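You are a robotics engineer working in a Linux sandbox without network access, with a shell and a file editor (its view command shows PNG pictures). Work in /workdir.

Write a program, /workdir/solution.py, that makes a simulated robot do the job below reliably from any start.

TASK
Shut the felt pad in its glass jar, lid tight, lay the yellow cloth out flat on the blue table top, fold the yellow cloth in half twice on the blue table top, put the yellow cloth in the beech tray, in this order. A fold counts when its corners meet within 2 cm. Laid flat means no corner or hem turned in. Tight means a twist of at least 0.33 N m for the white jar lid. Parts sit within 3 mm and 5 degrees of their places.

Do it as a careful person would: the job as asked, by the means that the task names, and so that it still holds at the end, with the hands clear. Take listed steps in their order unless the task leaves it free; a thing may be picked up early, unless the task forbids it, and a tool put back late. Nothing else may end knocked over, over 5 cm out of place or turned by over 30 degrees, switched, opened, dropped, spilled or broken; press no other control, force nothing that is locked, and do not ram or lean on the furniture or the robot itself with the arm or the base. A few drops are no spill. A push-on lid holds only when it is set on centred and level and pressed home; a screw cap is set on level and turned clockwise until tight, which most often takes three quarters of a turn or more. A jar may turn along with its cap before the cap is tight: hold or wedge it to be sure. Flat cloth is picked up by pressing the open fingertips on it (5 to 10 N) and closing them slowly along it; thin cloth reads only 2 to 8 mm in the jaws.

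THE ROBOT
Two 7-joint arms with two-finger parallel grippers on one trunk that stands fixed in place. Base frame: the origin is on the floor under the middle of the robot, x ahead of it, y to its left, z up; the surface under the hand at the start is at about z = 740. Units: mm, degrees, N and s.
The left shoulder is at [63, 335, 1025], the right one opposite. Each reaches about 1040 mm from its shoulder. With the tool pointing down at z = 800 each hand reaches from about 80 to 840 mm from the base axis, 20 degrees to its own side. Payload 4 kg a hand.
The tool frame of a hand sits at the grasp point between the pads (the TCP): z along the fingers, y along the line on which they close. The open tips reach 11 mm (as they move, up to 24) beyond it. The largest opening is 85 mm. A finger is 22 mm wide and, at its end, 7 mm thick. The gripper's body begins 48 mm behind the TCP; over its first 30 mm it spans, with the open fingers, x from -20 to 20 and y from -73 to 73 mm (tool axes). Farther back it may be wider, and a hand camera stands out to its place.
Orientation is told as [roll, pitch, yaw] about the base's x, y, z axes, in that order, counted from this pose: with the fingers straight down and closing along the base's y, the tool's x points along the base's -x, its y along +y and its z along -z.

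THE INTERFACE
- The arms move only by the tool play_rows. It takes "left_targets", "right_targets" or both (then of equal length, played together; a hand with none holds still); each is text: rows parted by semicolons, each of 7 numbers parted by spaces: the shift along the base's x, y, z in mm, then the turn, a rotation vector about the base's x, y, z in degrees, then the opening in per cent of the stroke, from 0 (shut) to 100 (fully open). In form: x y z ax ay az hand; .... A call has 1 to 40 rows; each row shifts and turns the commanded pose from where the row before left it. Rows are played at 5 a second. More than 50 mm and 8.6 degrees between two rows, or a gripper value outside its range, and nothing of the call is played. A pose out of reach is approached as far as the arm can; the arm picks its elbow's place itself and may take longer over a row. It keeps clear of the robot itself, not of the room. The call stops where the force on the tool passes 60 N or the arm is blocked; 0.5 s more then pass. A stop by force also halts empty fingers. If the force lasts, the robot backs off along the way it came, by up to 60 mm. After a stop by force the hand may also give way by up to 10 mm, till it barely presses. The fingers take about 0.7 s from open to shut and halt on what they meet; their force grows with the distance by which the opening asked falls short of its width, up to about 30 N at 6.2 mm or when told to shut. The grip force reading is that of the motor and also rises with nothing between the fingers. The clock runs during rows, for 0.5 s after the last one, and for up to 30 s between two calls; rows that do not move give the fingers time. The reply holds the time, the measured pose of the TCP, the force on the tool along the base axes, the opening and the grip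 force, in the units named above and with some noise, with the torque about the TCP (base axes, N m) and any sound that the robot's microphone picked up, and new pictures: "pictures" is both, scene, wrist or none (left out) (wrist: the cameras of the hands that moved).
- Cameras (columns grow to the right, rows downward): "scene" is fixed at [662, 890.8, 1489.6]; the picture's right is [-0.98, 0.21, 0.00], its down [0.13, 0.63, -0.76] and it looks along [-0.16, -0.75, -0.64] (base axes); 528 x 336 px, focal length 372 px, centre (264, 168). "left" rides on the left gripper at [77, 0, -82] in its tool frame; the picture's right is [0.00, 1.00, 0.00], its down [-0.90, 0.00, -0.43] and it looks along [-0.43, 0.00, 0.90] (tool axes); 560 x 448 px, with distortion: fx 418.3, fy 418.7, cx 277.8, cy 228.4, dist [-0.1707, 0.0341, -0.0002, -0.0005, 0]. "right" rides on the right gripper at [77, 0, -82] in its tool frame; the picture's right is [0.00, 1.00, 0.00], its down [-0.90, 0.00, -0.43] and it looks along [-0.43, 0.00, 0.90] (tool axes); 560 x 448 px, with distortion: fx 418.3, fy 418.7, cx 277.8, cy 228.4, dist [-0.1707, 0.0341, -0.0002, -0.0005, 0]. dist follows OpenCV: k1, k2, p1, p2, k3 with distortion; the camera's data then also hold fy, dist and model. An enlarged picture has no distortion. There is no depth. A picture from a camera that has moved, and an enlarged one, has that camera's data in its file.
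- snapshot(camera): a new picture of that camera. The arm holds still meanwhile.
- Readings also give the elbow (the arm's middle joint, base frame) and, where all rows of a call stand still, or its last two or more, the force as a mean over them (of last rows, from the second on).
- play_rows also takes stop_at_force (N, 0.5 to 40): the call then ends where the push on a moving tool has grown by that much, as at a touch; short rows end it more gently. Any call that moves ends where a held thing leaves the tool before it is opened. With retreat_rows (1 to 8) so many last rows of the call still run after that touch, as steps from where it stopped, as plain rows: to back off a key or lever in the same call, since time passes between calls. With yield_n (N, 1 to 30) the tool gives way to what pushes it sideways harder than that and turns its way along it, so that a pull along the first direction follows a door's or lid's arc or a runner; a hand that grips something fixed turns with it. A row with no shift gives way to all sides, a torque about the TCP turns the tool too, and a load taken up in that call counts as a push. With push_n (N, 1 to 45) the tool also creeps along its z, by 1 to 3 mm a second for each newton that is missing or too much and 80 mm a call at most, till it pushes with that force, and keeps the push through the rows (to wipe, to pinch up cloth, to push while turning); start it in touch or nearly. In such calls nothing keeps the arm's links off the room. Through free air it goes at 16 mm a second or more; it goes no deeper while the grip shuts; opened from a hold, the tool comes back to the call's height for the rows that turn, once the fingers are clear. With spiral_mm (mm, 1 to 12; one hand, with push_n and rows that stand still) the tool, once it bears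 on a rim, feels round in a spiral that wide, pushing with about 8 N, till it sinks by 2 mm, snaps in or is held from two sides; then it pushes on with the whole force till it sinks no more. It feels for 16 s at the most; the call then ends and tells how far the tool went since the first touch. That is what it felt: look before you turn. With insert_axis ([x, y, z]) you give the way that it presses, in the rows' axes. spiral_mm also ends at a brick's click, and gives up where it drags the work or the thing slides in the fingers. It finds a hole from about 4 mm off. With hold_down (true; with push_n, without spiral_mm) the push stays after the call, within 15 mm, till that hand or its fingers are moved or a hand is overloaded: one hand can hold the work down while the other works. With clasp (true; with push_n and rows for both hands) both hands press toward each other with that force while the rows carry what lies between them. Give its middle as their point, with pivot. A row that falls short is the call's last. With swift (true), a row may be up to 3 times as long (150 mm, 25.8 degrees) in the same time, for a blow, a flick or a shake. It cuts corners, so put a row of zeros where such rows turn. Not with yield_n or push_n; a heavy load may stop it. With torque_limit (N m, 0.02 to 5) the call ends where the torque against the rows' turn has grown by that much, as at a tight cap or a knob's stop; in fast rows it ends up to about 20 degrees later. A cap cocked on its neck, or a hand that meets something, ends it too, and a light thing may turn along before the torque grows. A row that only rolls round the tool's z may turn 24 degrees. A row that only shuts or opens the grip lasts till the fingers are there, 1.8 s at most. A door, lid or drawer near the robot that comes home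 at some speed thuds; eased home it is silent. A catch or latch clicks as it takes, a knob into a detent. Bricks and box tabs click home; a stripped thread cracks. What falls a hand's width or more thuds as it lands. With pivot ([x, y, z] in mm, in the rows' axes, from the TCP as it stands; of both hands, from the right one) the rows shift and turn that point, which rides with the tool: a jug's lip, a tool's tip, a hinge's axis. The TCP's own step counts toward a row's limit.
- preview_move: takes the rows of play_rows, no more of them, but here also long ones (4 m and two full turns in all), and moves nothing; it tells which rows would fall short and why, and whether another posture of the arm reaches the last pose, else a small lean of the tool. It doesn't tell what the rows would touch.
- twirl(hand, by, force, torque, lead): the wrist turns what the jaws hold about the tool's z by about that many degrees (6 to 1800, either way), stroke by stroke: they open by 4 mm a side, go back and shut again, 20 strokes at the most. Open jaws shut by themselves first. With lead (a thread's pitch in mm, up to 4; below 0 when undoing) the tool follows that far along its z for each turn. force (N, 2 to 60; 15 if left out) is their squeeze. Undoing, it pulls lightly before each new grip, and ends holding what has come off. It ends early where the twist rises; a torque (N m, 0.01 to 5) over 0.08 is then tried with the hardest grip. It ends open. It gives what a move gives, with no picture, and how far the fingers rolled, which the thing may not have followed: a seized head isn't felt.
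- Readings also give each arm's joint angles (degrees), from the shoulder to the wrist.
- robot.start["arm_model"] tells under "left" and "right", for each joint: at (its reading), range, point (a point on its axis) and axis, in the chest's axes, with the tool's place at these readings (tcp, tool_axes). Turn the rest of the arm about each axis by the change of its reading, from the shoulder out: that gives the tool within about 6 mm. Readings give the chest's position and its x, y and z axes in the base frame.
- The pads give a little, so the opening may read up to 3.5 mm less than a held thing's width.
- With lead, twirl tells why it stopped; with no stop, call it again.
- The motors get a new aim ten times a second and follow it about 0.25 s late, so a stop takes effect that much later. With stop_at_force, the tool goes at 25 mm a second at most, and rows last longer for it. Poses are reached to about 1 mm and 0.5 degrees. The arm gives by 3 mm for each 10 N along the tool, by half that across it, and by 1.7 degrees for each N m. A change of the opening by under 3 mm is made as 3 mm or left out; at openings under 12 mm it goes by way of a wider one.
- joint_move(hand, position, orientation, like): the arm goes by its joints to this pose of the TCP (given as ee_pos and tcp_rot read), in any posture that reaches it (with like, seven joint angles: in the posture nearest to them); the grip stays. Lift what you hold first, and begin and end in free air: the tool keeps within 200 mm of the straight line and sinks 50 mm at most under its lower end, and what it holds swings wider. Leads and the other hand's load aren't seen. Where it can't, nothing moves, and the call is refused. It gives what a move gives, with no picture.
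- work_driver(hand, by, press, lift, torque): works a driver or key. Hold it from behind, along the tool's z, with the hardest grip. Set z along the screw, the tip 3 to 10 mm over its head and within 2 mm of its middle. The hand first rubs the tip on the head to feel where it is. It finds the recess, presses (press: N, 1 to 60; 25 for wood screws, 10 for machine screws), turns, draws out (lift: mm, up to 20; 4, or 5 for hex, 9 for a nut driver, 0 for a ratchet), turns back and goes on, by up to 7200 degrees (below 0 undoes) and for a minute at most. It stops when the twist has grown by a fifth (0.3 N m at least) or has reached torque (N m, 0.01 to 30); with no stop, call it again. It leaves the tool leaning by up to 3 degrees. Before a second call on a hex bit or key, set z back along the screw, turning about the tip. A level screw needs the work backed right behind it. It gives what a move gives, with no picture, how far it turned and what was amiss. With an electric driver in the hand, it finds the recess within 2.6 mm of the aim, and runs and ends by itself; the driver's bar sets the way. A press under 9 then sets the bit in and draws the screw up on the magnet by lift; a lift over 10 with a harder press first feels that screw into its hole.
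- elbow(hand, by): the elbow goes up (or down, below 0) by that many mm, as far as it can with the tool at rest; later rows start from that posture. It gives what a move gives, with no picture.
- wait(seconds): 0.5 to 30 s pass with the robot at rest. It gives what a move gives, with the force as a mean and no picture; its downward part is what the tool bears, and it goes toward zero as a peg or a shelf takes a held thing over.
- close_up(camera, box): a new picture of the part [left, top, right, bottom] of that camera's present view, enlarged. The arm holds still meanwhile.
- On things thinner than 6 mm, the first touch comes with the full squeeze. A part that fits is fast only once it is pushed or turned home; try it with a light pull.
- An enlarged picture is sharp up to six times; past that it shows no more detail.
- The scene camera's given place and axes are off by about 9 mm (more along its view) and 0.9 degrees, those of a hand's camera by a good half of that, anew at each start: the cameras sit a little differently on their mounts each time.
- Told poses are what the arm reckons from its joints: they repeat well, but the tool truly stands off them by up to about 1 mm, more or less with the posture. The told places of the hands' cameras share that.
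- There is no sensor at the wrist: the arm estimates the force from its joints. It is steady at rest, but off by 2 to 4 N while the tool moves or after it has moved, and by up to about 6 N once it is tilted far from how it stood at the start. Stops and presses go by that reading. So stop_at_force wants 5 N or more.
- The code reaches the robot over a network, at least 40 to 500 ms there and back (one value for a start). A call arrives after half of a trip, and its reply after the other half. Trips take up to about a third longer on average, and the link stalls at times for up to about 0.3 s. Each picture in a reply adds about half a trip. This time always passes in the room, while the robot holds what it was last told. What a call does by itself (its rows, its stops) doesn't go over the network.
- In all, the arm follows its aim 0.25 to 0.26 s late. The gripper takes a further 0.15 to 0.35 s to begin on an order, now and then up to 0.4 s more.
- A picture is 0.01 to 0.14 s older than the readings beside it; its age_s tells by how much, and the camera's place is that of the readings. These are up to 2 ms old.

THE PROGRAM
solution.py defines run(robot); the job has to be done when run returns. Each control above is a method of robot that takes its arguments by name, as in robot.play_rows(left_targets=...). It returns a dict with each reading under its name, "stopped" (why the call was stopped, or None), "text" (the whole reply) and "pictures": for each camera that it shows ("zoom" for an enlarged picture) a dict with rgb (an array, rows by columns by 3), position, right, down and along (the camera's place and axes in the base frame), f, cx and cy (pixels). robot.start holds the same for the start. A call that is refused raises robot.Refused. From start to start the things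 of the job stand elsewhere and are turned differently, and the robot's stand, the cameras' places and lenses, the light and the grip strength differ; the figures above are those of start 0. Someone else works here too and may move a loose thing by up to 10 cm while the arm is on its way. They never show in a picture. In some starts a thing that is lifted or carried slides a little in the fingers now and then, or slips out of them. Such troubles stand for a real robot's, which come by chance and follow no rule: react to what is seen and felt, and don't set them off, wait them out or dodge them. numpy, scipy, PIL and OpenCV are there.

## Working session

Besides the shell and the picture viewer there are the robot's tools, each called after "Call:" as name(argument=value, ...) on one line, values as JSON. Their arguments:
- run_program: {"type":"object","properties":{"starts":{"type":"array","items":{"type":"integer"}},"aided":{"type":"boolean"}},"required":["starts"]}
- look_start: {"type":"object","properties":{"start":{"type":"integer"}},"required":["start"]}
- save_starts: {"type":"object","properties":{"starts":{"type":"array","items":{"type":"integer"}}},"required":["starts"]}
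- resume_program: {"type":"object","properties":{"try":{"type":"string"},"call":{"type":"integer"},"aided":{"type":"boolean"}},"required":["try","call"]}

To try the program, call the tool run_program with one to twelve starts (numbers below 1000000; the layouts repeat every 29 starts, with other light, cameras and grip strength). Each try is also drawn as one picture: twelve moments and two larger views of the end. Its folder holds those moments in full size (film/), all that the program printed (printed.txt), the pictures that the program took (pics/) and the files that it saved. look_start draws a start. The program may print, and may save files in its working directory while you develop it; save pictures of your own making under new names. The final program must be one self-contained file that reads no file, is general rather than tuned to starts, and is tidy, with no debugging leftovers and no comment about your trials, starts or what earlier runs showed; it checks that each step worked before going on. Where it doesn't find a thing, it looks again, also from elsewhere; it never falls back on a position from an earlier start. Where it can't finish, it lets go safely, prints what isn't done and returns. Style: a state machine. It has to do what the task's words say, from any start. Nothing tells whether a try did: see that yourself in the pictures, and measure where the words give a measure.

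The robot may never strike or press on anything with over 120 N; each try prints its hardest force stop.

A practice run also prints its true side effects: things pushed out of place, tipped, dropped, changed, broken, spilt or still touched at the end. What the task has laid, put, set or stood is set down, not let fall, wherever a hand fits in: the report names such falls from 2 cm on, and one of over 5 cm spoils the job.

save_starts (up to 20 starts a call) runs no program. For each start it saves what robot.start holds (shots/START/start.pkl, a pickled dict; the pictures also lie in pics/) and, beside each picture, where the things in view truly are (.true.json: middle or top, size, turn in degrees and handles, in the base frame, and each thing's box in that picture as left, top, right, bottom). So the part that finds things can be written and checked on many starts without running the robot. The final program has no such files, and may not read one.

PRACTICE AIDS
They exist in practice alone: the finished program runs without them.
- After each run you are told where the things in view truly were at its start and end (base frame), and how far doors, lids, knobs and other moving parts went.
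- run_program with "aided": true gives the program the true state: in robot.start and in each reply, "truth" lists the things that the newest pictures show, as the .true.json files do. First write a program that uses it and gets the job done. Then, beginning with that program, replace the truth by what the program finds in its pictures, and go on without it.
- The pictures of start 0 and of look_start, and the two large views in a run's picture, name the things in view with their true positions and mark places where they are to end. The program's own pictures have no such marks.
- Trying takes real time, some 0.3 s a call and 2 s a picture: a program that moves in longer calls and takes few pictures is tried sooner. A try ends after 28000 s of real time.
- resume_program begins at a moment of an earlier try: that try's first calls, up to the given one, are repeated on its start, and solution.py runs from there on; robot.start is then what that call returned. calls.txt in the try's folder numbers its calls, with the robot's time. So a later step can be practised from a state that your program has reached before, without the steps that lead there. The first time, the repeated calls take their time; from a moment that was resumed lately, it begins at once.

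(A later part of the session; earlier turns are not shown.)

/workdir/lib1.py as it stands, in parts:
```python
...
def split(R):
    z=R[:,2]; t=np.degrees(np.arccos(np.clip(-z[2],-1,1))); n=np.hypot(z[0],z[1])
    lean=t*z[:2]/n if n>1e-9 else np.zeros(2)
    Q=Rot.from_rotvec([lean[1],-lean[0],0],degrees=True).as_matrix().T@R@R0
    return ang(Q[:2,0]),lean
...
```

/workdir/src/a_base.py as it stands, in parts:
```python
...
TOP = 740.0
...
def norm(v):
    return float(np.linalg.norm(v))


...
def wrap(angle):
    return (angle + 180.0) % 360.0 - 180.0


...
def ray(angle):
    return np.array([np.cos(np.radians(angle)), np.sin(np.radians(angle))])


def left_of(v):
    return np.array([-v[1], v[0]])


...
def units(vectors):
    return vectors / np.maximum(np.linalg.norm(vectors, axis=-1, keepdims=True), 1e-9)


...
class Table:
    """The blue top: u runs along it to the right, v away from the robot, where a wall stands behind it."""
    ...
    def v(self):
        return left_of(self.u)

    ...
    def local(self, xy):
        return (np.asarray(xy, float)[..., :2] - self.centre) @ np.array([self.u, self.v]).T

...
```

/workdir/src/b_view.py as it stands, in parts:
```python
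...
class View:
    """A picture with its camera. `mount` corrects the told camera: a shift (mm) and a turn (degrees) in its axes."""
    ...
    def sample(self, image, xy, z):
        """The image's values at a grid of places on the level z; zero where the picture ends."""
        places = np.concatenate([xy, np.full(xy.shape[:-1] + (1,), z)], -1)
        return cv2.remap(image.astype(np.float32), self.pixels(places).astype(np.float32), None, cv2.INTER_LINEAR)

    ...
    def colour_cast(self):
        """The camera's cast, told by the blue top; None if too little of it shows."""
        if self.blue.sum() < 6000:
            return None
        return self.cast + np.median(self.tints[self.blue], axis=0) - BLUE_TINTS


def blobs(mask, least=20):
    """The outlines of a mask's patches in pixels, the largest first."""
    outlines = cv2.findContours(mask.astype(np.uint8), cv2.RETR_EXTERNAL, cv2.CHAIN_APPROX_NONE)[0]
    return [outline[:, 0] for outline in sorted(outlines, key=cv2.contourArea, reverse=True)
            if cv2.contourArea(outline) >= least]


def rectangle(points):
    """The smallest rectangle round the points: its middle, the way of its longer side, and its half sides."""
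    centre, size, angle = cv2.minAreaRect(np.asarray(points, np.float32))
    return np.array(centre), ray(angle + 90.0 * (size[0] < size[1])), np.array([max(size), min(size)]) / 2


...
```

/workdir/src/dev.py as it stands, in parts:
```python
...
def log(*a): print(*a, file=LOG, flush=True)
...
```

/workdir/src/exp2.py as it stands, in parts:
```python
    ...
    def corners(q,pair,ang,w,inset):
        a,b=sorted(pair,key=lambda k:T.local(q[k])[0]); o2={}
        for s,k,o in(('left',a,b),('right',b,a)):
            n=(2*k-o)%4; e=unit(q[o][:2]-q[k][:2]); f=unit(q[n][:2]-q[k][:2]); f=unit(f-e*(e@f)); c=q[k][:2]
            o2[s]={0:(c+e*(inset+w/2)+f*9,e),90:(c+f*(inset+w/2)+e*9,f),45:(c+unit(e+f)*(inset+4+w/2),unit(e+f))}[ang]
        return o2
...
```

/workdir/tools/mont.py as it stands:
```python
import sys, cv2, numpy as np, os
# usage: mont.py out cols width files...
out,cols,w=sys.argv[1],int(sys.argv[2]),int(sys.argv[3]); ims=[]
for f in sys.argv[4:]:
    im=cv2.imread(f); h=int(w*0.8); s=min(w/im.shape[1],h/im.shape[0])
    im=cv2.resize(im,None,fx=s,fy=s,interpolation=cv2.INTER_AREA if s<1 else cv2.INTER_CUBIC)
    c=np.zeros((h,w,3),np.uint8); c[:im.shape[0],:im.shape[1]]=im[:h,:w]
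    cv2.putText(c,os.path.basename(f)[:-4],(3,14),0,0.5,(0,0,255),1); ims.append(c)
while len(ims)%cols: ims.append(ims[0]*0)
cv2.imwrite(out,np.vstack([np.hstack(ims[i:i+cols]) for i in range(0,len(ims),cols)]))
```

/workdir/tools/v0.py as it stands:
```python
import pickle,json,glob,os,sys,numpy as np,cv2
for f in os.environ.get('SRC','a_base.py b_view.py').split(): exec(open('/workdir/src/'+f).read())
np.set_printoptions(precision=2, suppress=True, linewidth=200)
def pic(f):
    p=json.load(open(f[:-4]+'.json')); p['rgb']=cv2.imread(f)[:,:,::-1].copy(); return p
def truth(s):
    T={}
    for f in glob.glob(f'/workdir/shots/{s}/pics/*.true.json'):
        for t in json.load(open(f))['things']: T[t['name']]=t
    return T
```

```bash
cd /workdir; ls runs/015_start239/pics/*.png | xargs -n1 basename | tr '\n' ' '; python tools/mont.py out/m.png 4 480 $(ls runs/015_start239/pics/*_left.png | tail -8) $(ls runs/016_start239/pics/*_{left,right}.png | tail -4)
```

```text
000_left.png 000_right.png 000_scene.png 007_left.png 007_scene.png 012_left.png 014_scene.png 019_right.png 023_scene.png 028_left.png 028_right.png 031_left.png 031_scene.png 036_left.png 036_right.png 041_scene.png 042_scene.png 045_left.png 045_right.png 048_left.png 048_scene.png 053_left.png 053_right.png 056_scene.png 057_scene.png 060_left.png 060_right.png 063_left.png 063_scene.png 
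```

View /workdir/out/m.png

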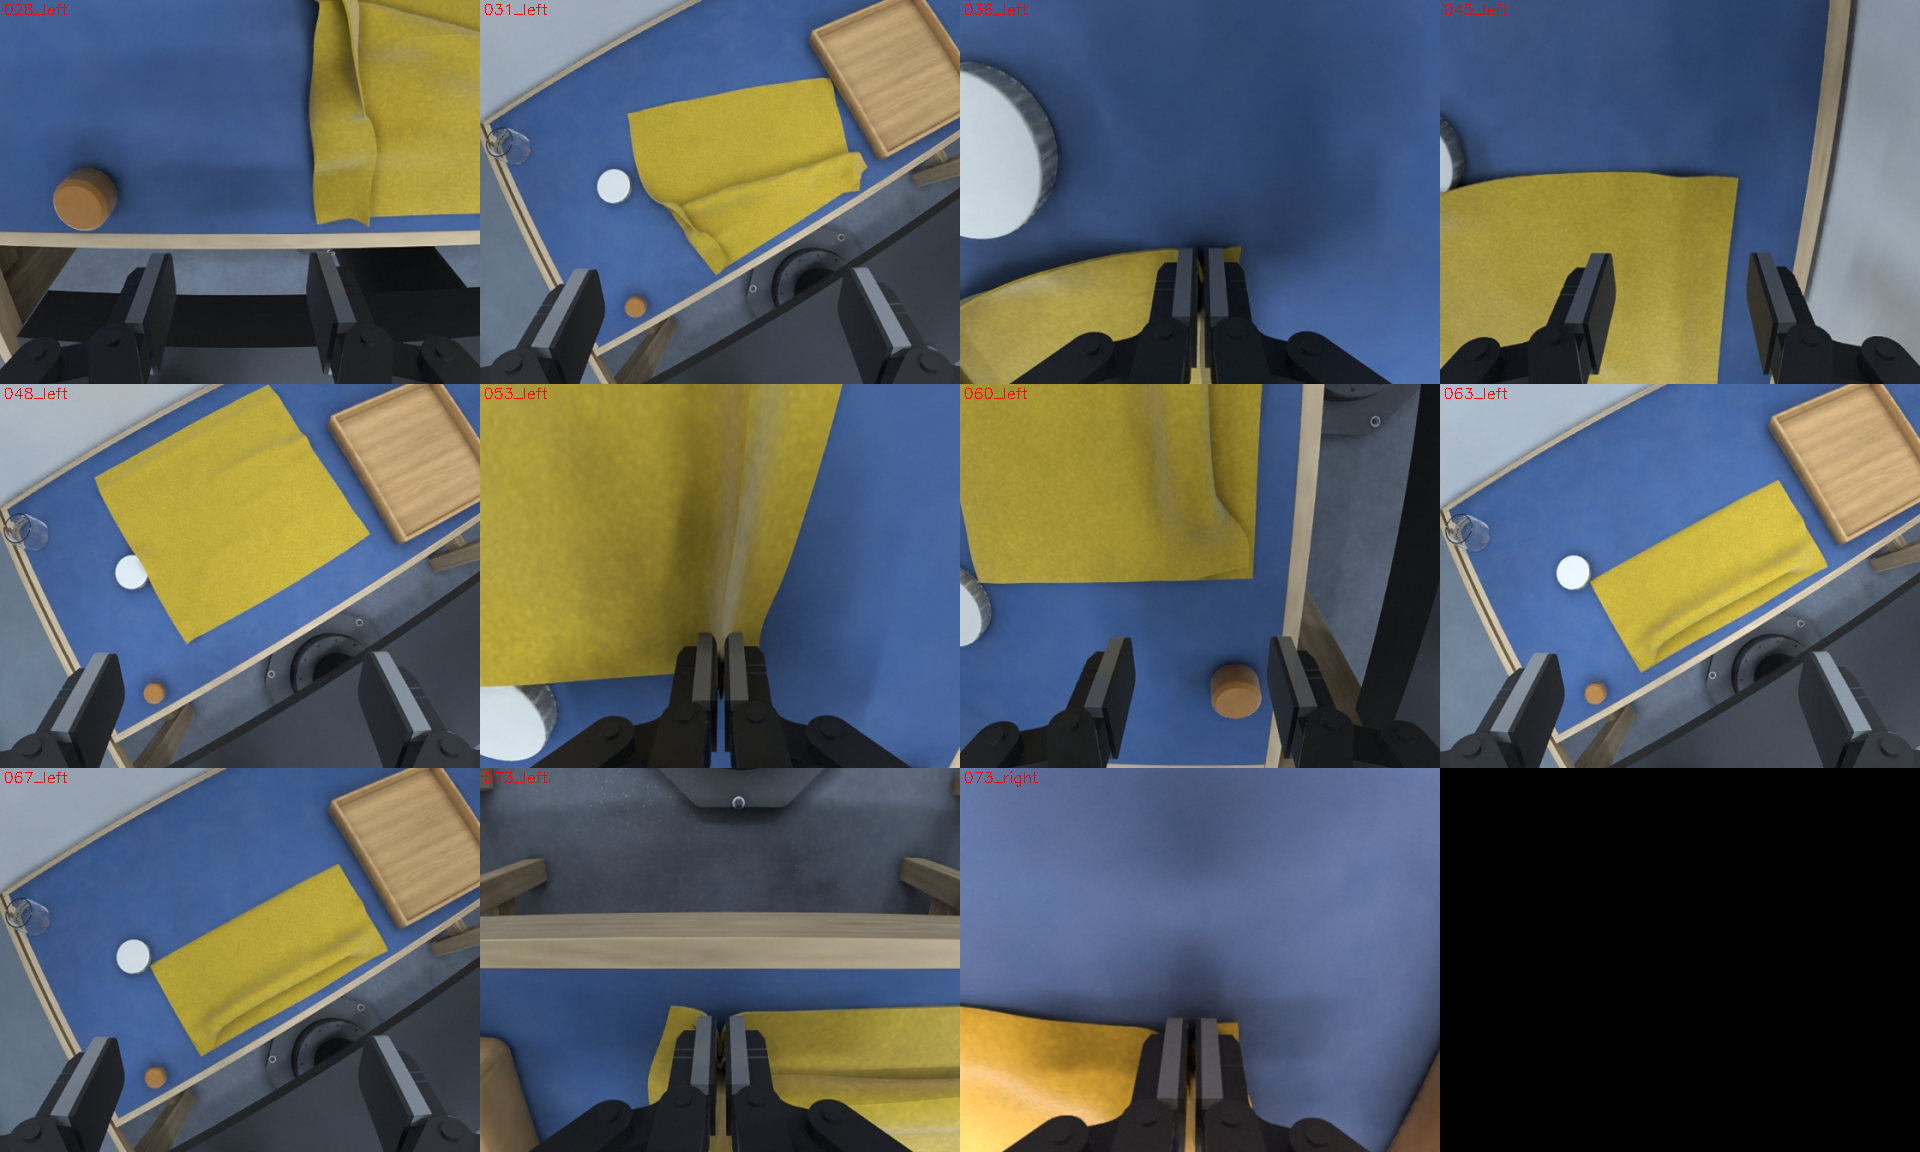

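```bash
cd /workdir; python - <<'E'
import pickle
s=pickle.load(open('shots/0/start.pkl','rb'))
m=s['arm_model']['left']
print(m.keys() if hasattr(m,'keys') else m)
print(str(m)[:1500])
E
cat > src/c_shape.py <<'E'


def plan_grid(table, middle, half, step):
    """A grid of places round the middle, its columns along the table's u and its rows along v."""
    offsets = np.meshgrid(*(np.arange(-size, size + step, step) for size in half))
    return middle + offsets[0][..., None] * table.u + offsets[1][..., None] * table.v


def find_tray(view, table):
    """The tray's middle, the way of a side and its half sides, by its rim; None if it does not show whole."""
    xy = plan_grid(table, table.centre, table.half + 30.0, 2.0)
    wood = ndimage.binary_fill_holes(view.sample(view.wooden, xy, TRAY_RIM) > 0.5)
    found = blobs(cv2.morphologyEx(wood.astype(np.uint8), cv2.MORPH_OPEN,
                                   cv2.getStructuringElement(cv2.MORPH_ELLIPSE, (31, 31))))
    if not found:
        return None
    centre, way, half = rectangle(xy[found[0][:, 1], found[0][:, 0]])
    return (centre, way) if np.abs(half - TRAY_HALF).max() < 18.0 else None


@dataclass
class Outline:
    """The cloth's outline on the top, anticlockwise at steps of 2 mm, and whether all of it showed."""
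    points: np.ndarray
    whole: bool
    view: View

    @staticmethod
    def find(view, table, level=TOP + 2.0):
        xy = plan_grid(table, table.centre, table.half + 80.0, 1.0)
        yellow = ndimage.binary_opening(ndimage.binary_closing(view.yellow, iterations=2), iterations=1) | (
            view.yellow & ndimage.binary_dilation(ndimage.binary_erosion(view.yellow), iterations=3))
        found = blobs(view.sample(yellow, xy, level) > 0.5, least=2500)
        if not found:
            return None
        rim = found[0][::-1]
        whole = not view.sample(ndimage.binary_dilation(view.hidden, iterations=2), xy, level)[
            rim[:, 1], rim[:, 0]][(np.abs(table.local(xy[rim[:, 1], rim[:, 0]])) < table.half - 8.0).all(1)].any()
        points = ndimage.gaussian_filter1d(xy[rim[:, 1], rim[:, 0]], 1.5, axis=0, mode="wrap")
        lengths = np.concatenate([[0.0], np.cumsum(np.linalg.norm(np.diff(points, axis=0), axis=1))])
        marks = np.arange(0.0, lengths[-1], 2.0)
        return Outline(np.column_stack([np.interp(marks, lengths, points[:, k]) for k in (0, 1)]), whole, view)

    @property
    def area(self):
        return cv2.contourArea(self.points.astype(np.float32))

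    @property
    def middle(self):
        moments = cv2.moments(self.points.astype(np.float32))
        return np.array([moments["m10"], moments["m01"]]) / moments["m00"]

    def depth(self, xy):
        """How far inside of the outline a place lies."""
        return cv2.pointPolygonTest(self.points.astype(np.float32), (float(xy[0]), float(xy[1])), True)

    def turns(self, reach):
        """By how many degrees the outline turns left at each point, measured over this reach to either side."""
        count = int(reach / 2)
        before, after = self.points - np.roll(self.points, count, 0), np.roll(self.points, -count, 0) - self.points
        return wrap(np.degrees(np.arctan2(after[:, 1], after[:, 0]) - np.arctan2(before[:, 1], before[:, 0])))

    def tips(self):
        """The indices of the outline's outer corners."""
        turns = self.turns(16.0)
        return np.flatnonzero((turns > 30.0) & (turns == ndimage.maximum_filter1d(turns, 15, mode="wrap")))

    def stretch(self, index, sense, start, end):
        """The points from start to end mm on from the index, forward (sense 1) or back (sense -1)."""
        return self.points[(index + sense * np.arange(int(start / 2), int(end / 2) + 1)) % len(self.points)]

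    def straight(self, index, sense):
        """For how many mm the outline runs on from the index without a bend."""
        run = self.stretch(index, sense, 0.0, 400.0) - self.points[index]
        bows = np.abs(run @ left_of(units(run).T)) * (np.arange(len(run))[:, None] <= np.arange(len(run)))
        bent = bows.max(0) > 3.0 + 0.04 * np.linalg.norm(run, axis=1)
        return 2.0 * (np.argmax(bent) - 1 if bent.any() else len(run) - 1)
E
sed -i 's/^BLUE_TINTS.*/&\nTRAY_RIM, TRAY_FLOOR, TRAY_HALF = TOP + 35.0, TOP + 6.0, np.array([130.0, 125.0])\nCLOTH = np.array([376.0, 347.0])/' src/a_base.py
sed -i "s/'a_base.py b_view.py'/'a_base.py b_view.py c_shape.py'/" tools/v0.py
cat >> tools/v0.py <<'E'
LAY=json.load(open('/workdir/tools/layouts.json'))
def view(f,mount=np.zeros(6)):
    p=pic(f); c=View(p).colour_cast(); return View(p,mount,cast=c if c is not None else (0,0))
def ttable(s):
    t=LAY[str(s%29)]['blue table top']; u=ray(t['yaw']); c=np.array(t['top'][:2],float)
    return Table(c,u if left_of(u)@c>0 else -u,np.array([504,235.]))
def old_looks():
    import re
    for f in sorted(glob.glob('/workdir/runs/01[45]_*/log.txt')):
        d=os.path.dirname(f); s=int(d.split('start')[-1]); n=None
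        for l in open(f):
            m=re.match(r'\[(\d+)\]',l)
            if m: n=int(m[1])
            m=re.match(r'\s*CLOTH (look\d|fold1) (\[\[.*\]\]) open ([\d.]+)',l)
            if m and os.path.exists(f'{d}/pics/{n:03d}_left.png'): yield s,f'{d}/pics/{n:03d}_left.png',np.array(json.loads(m[2]),float),float(m[3]),m[1]
def draw(O,T,q=None,size=300,scale=2.0,marks=()):
    xy=plan_grid(T,O.middle,np.full(2,size*scale/2-1e-3),scale)[:size,:size]
    im=O.view.sample(O.view.picture['rgb'],xy,TOP+2).astype(np.uint8)[::-1,:,::-1].copy()
    px=lambda p:(int((p[:2]-O.middle)@T.u/scale+size/2),int(size/2-(p[:2]-O.middle)@T.v/scale))
    for p in O.points[::3]: cv2.circle(im,px(p),0,(0,0,0),-1)
    if q is not None:
        for k,p in enumerate(q): cv2.circle(im,px(p),5,(0,0,255) if p[2]<747 else (255,0,255),1)
    return im,px
def grid(tiles,cols,out='/workdir/out/m.png'):
    tiles=list(tiles)
    while len(tiles)%cols: tiles.append(tiles[0]*0)
    cv2.imwrite(out,np.vstack([np.hstack(tiles[i:i+cols]) for i in range(0,len(tiles),cols)]))
E
cat > /tmp/c.py <<'E'
exec(open('/workdir/tools/v0.py').read())
L=list(old_looks()); print(len(L)); tiles=[]
for s,f,q,op,tag in L:
    if tag=='look0' and s>29: continue
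    T=ttable(s); O=Outline.find(view(f),T)
    if not O.whole: continue
    im,px=draw(O,T,q,size=266,scale=1.9)
    for i in O.tips(): cv2.putText(im,f"{O.turns(10)[i]:.0f}",px(O.points[i]),0,.4,(255,255,255))
    cv2.putText(im,f"{s} {tag} {op} {O.area/CLOTH.prod():.2f}",(3,12),0,.45,(0,255,0)); tiles.append(im)
print(len(tiles)); grid(tiles[:42],7)
E
python /tmp/c.py
```

```text
dict_keys(['at', 'range', 'point', 'axis', 'slides', 'tcp', 'tool_axes'])
{'at': [32.1, 23.89, 62.41, 77.39, -20.99, 90.95, -152.22], 'range': [[-175.0, 175.0], [-126.0, 126.0], [-175.0, 175.0], [2.0, 145.0], [-175.0, 175.0], [-117.0, 117.0], [-175.0, 175.0]], 'point': [[60.0, 330.0, -128.4], [62.9, 334.6, 0.0], [138.4, 294.7, 192.4], [213.4, 244.2, 382.4], [400.6, 336.1, 383.6], [494.3, 385.3, 385.4], [494.4, 385.2, 217.9]], 'axis': [[0.0, 0.0, -1.0], [0.5314, 0.8471, 0.0], [0.343, -0.2152, 0.9144], [-0.4404, 0.823, 0.3589], [0.8846, 0.4661, 0.0166], [-0.4662, 0.8847, 0.0008], [-0.0004, 0.0007, -1.0]], 'slides': [False, False, False, False, False, False, False], 'tcp': [494.3, 385.3, 75.9], 'tool_axes': [[-1.0, 0.0, 0.0004], [0.0, 1.0, 0.0007], [-0.0004, 0.0007, -1.0]]}
11
1
```

View /workdir/out/m.png

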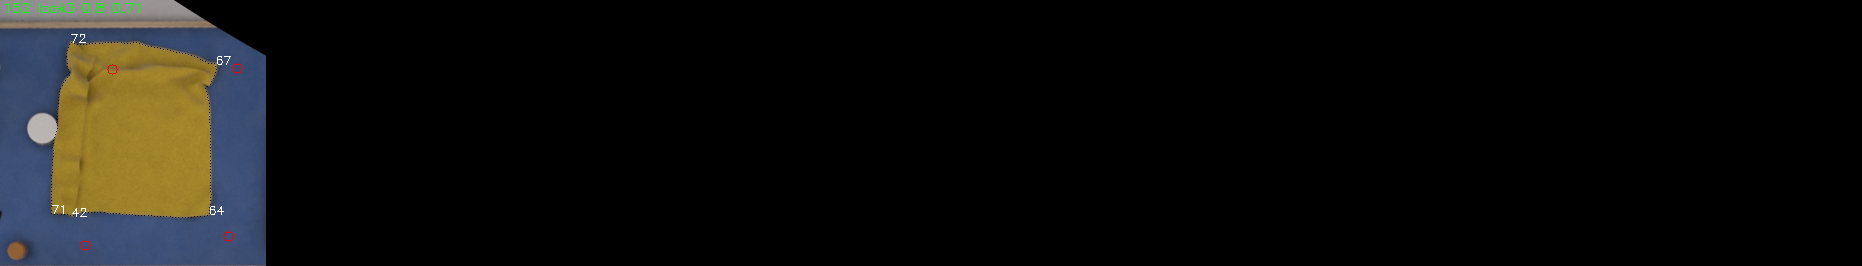

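```bash
cd /workdir; python - <<'E'
s=open('tools/v0.py').read()
a=s.index('def old_looks'); b=s.index('def draw')
s=s[:a]+'''def old_looks():
    import re
    for f in sorted(glob.glob('/workdir/runs/01[45]_*/log.txt')):
        d=os.path.dirname(f); s=int(d.split('start')[-1])
        P=[f for f in sorted(glob.glob(d+'/pics/*_left.png')) if os.path.exists(f.replace('_left','_scene')) and not os.path.exists(f.replace('_left','_right'))]
        M=re.findall(r'CLOTH (look\\d|fold1) (\\[\\[.*\\]\\]) open ([\\d.]+)',open(f).read())
        for p,m in zip(P,M): yield s,p,np.array(json.loads(m[1]),float),float(m[2]),m[0]
'''+s[b:]
open('tools/v0.py','w').write(s)
E
sed -i 's/    if not O.whole: continue/    if O is None or not O.whole: continue/' /tmp/c.py; python /tmp/c.py
```

```text
101
43
```

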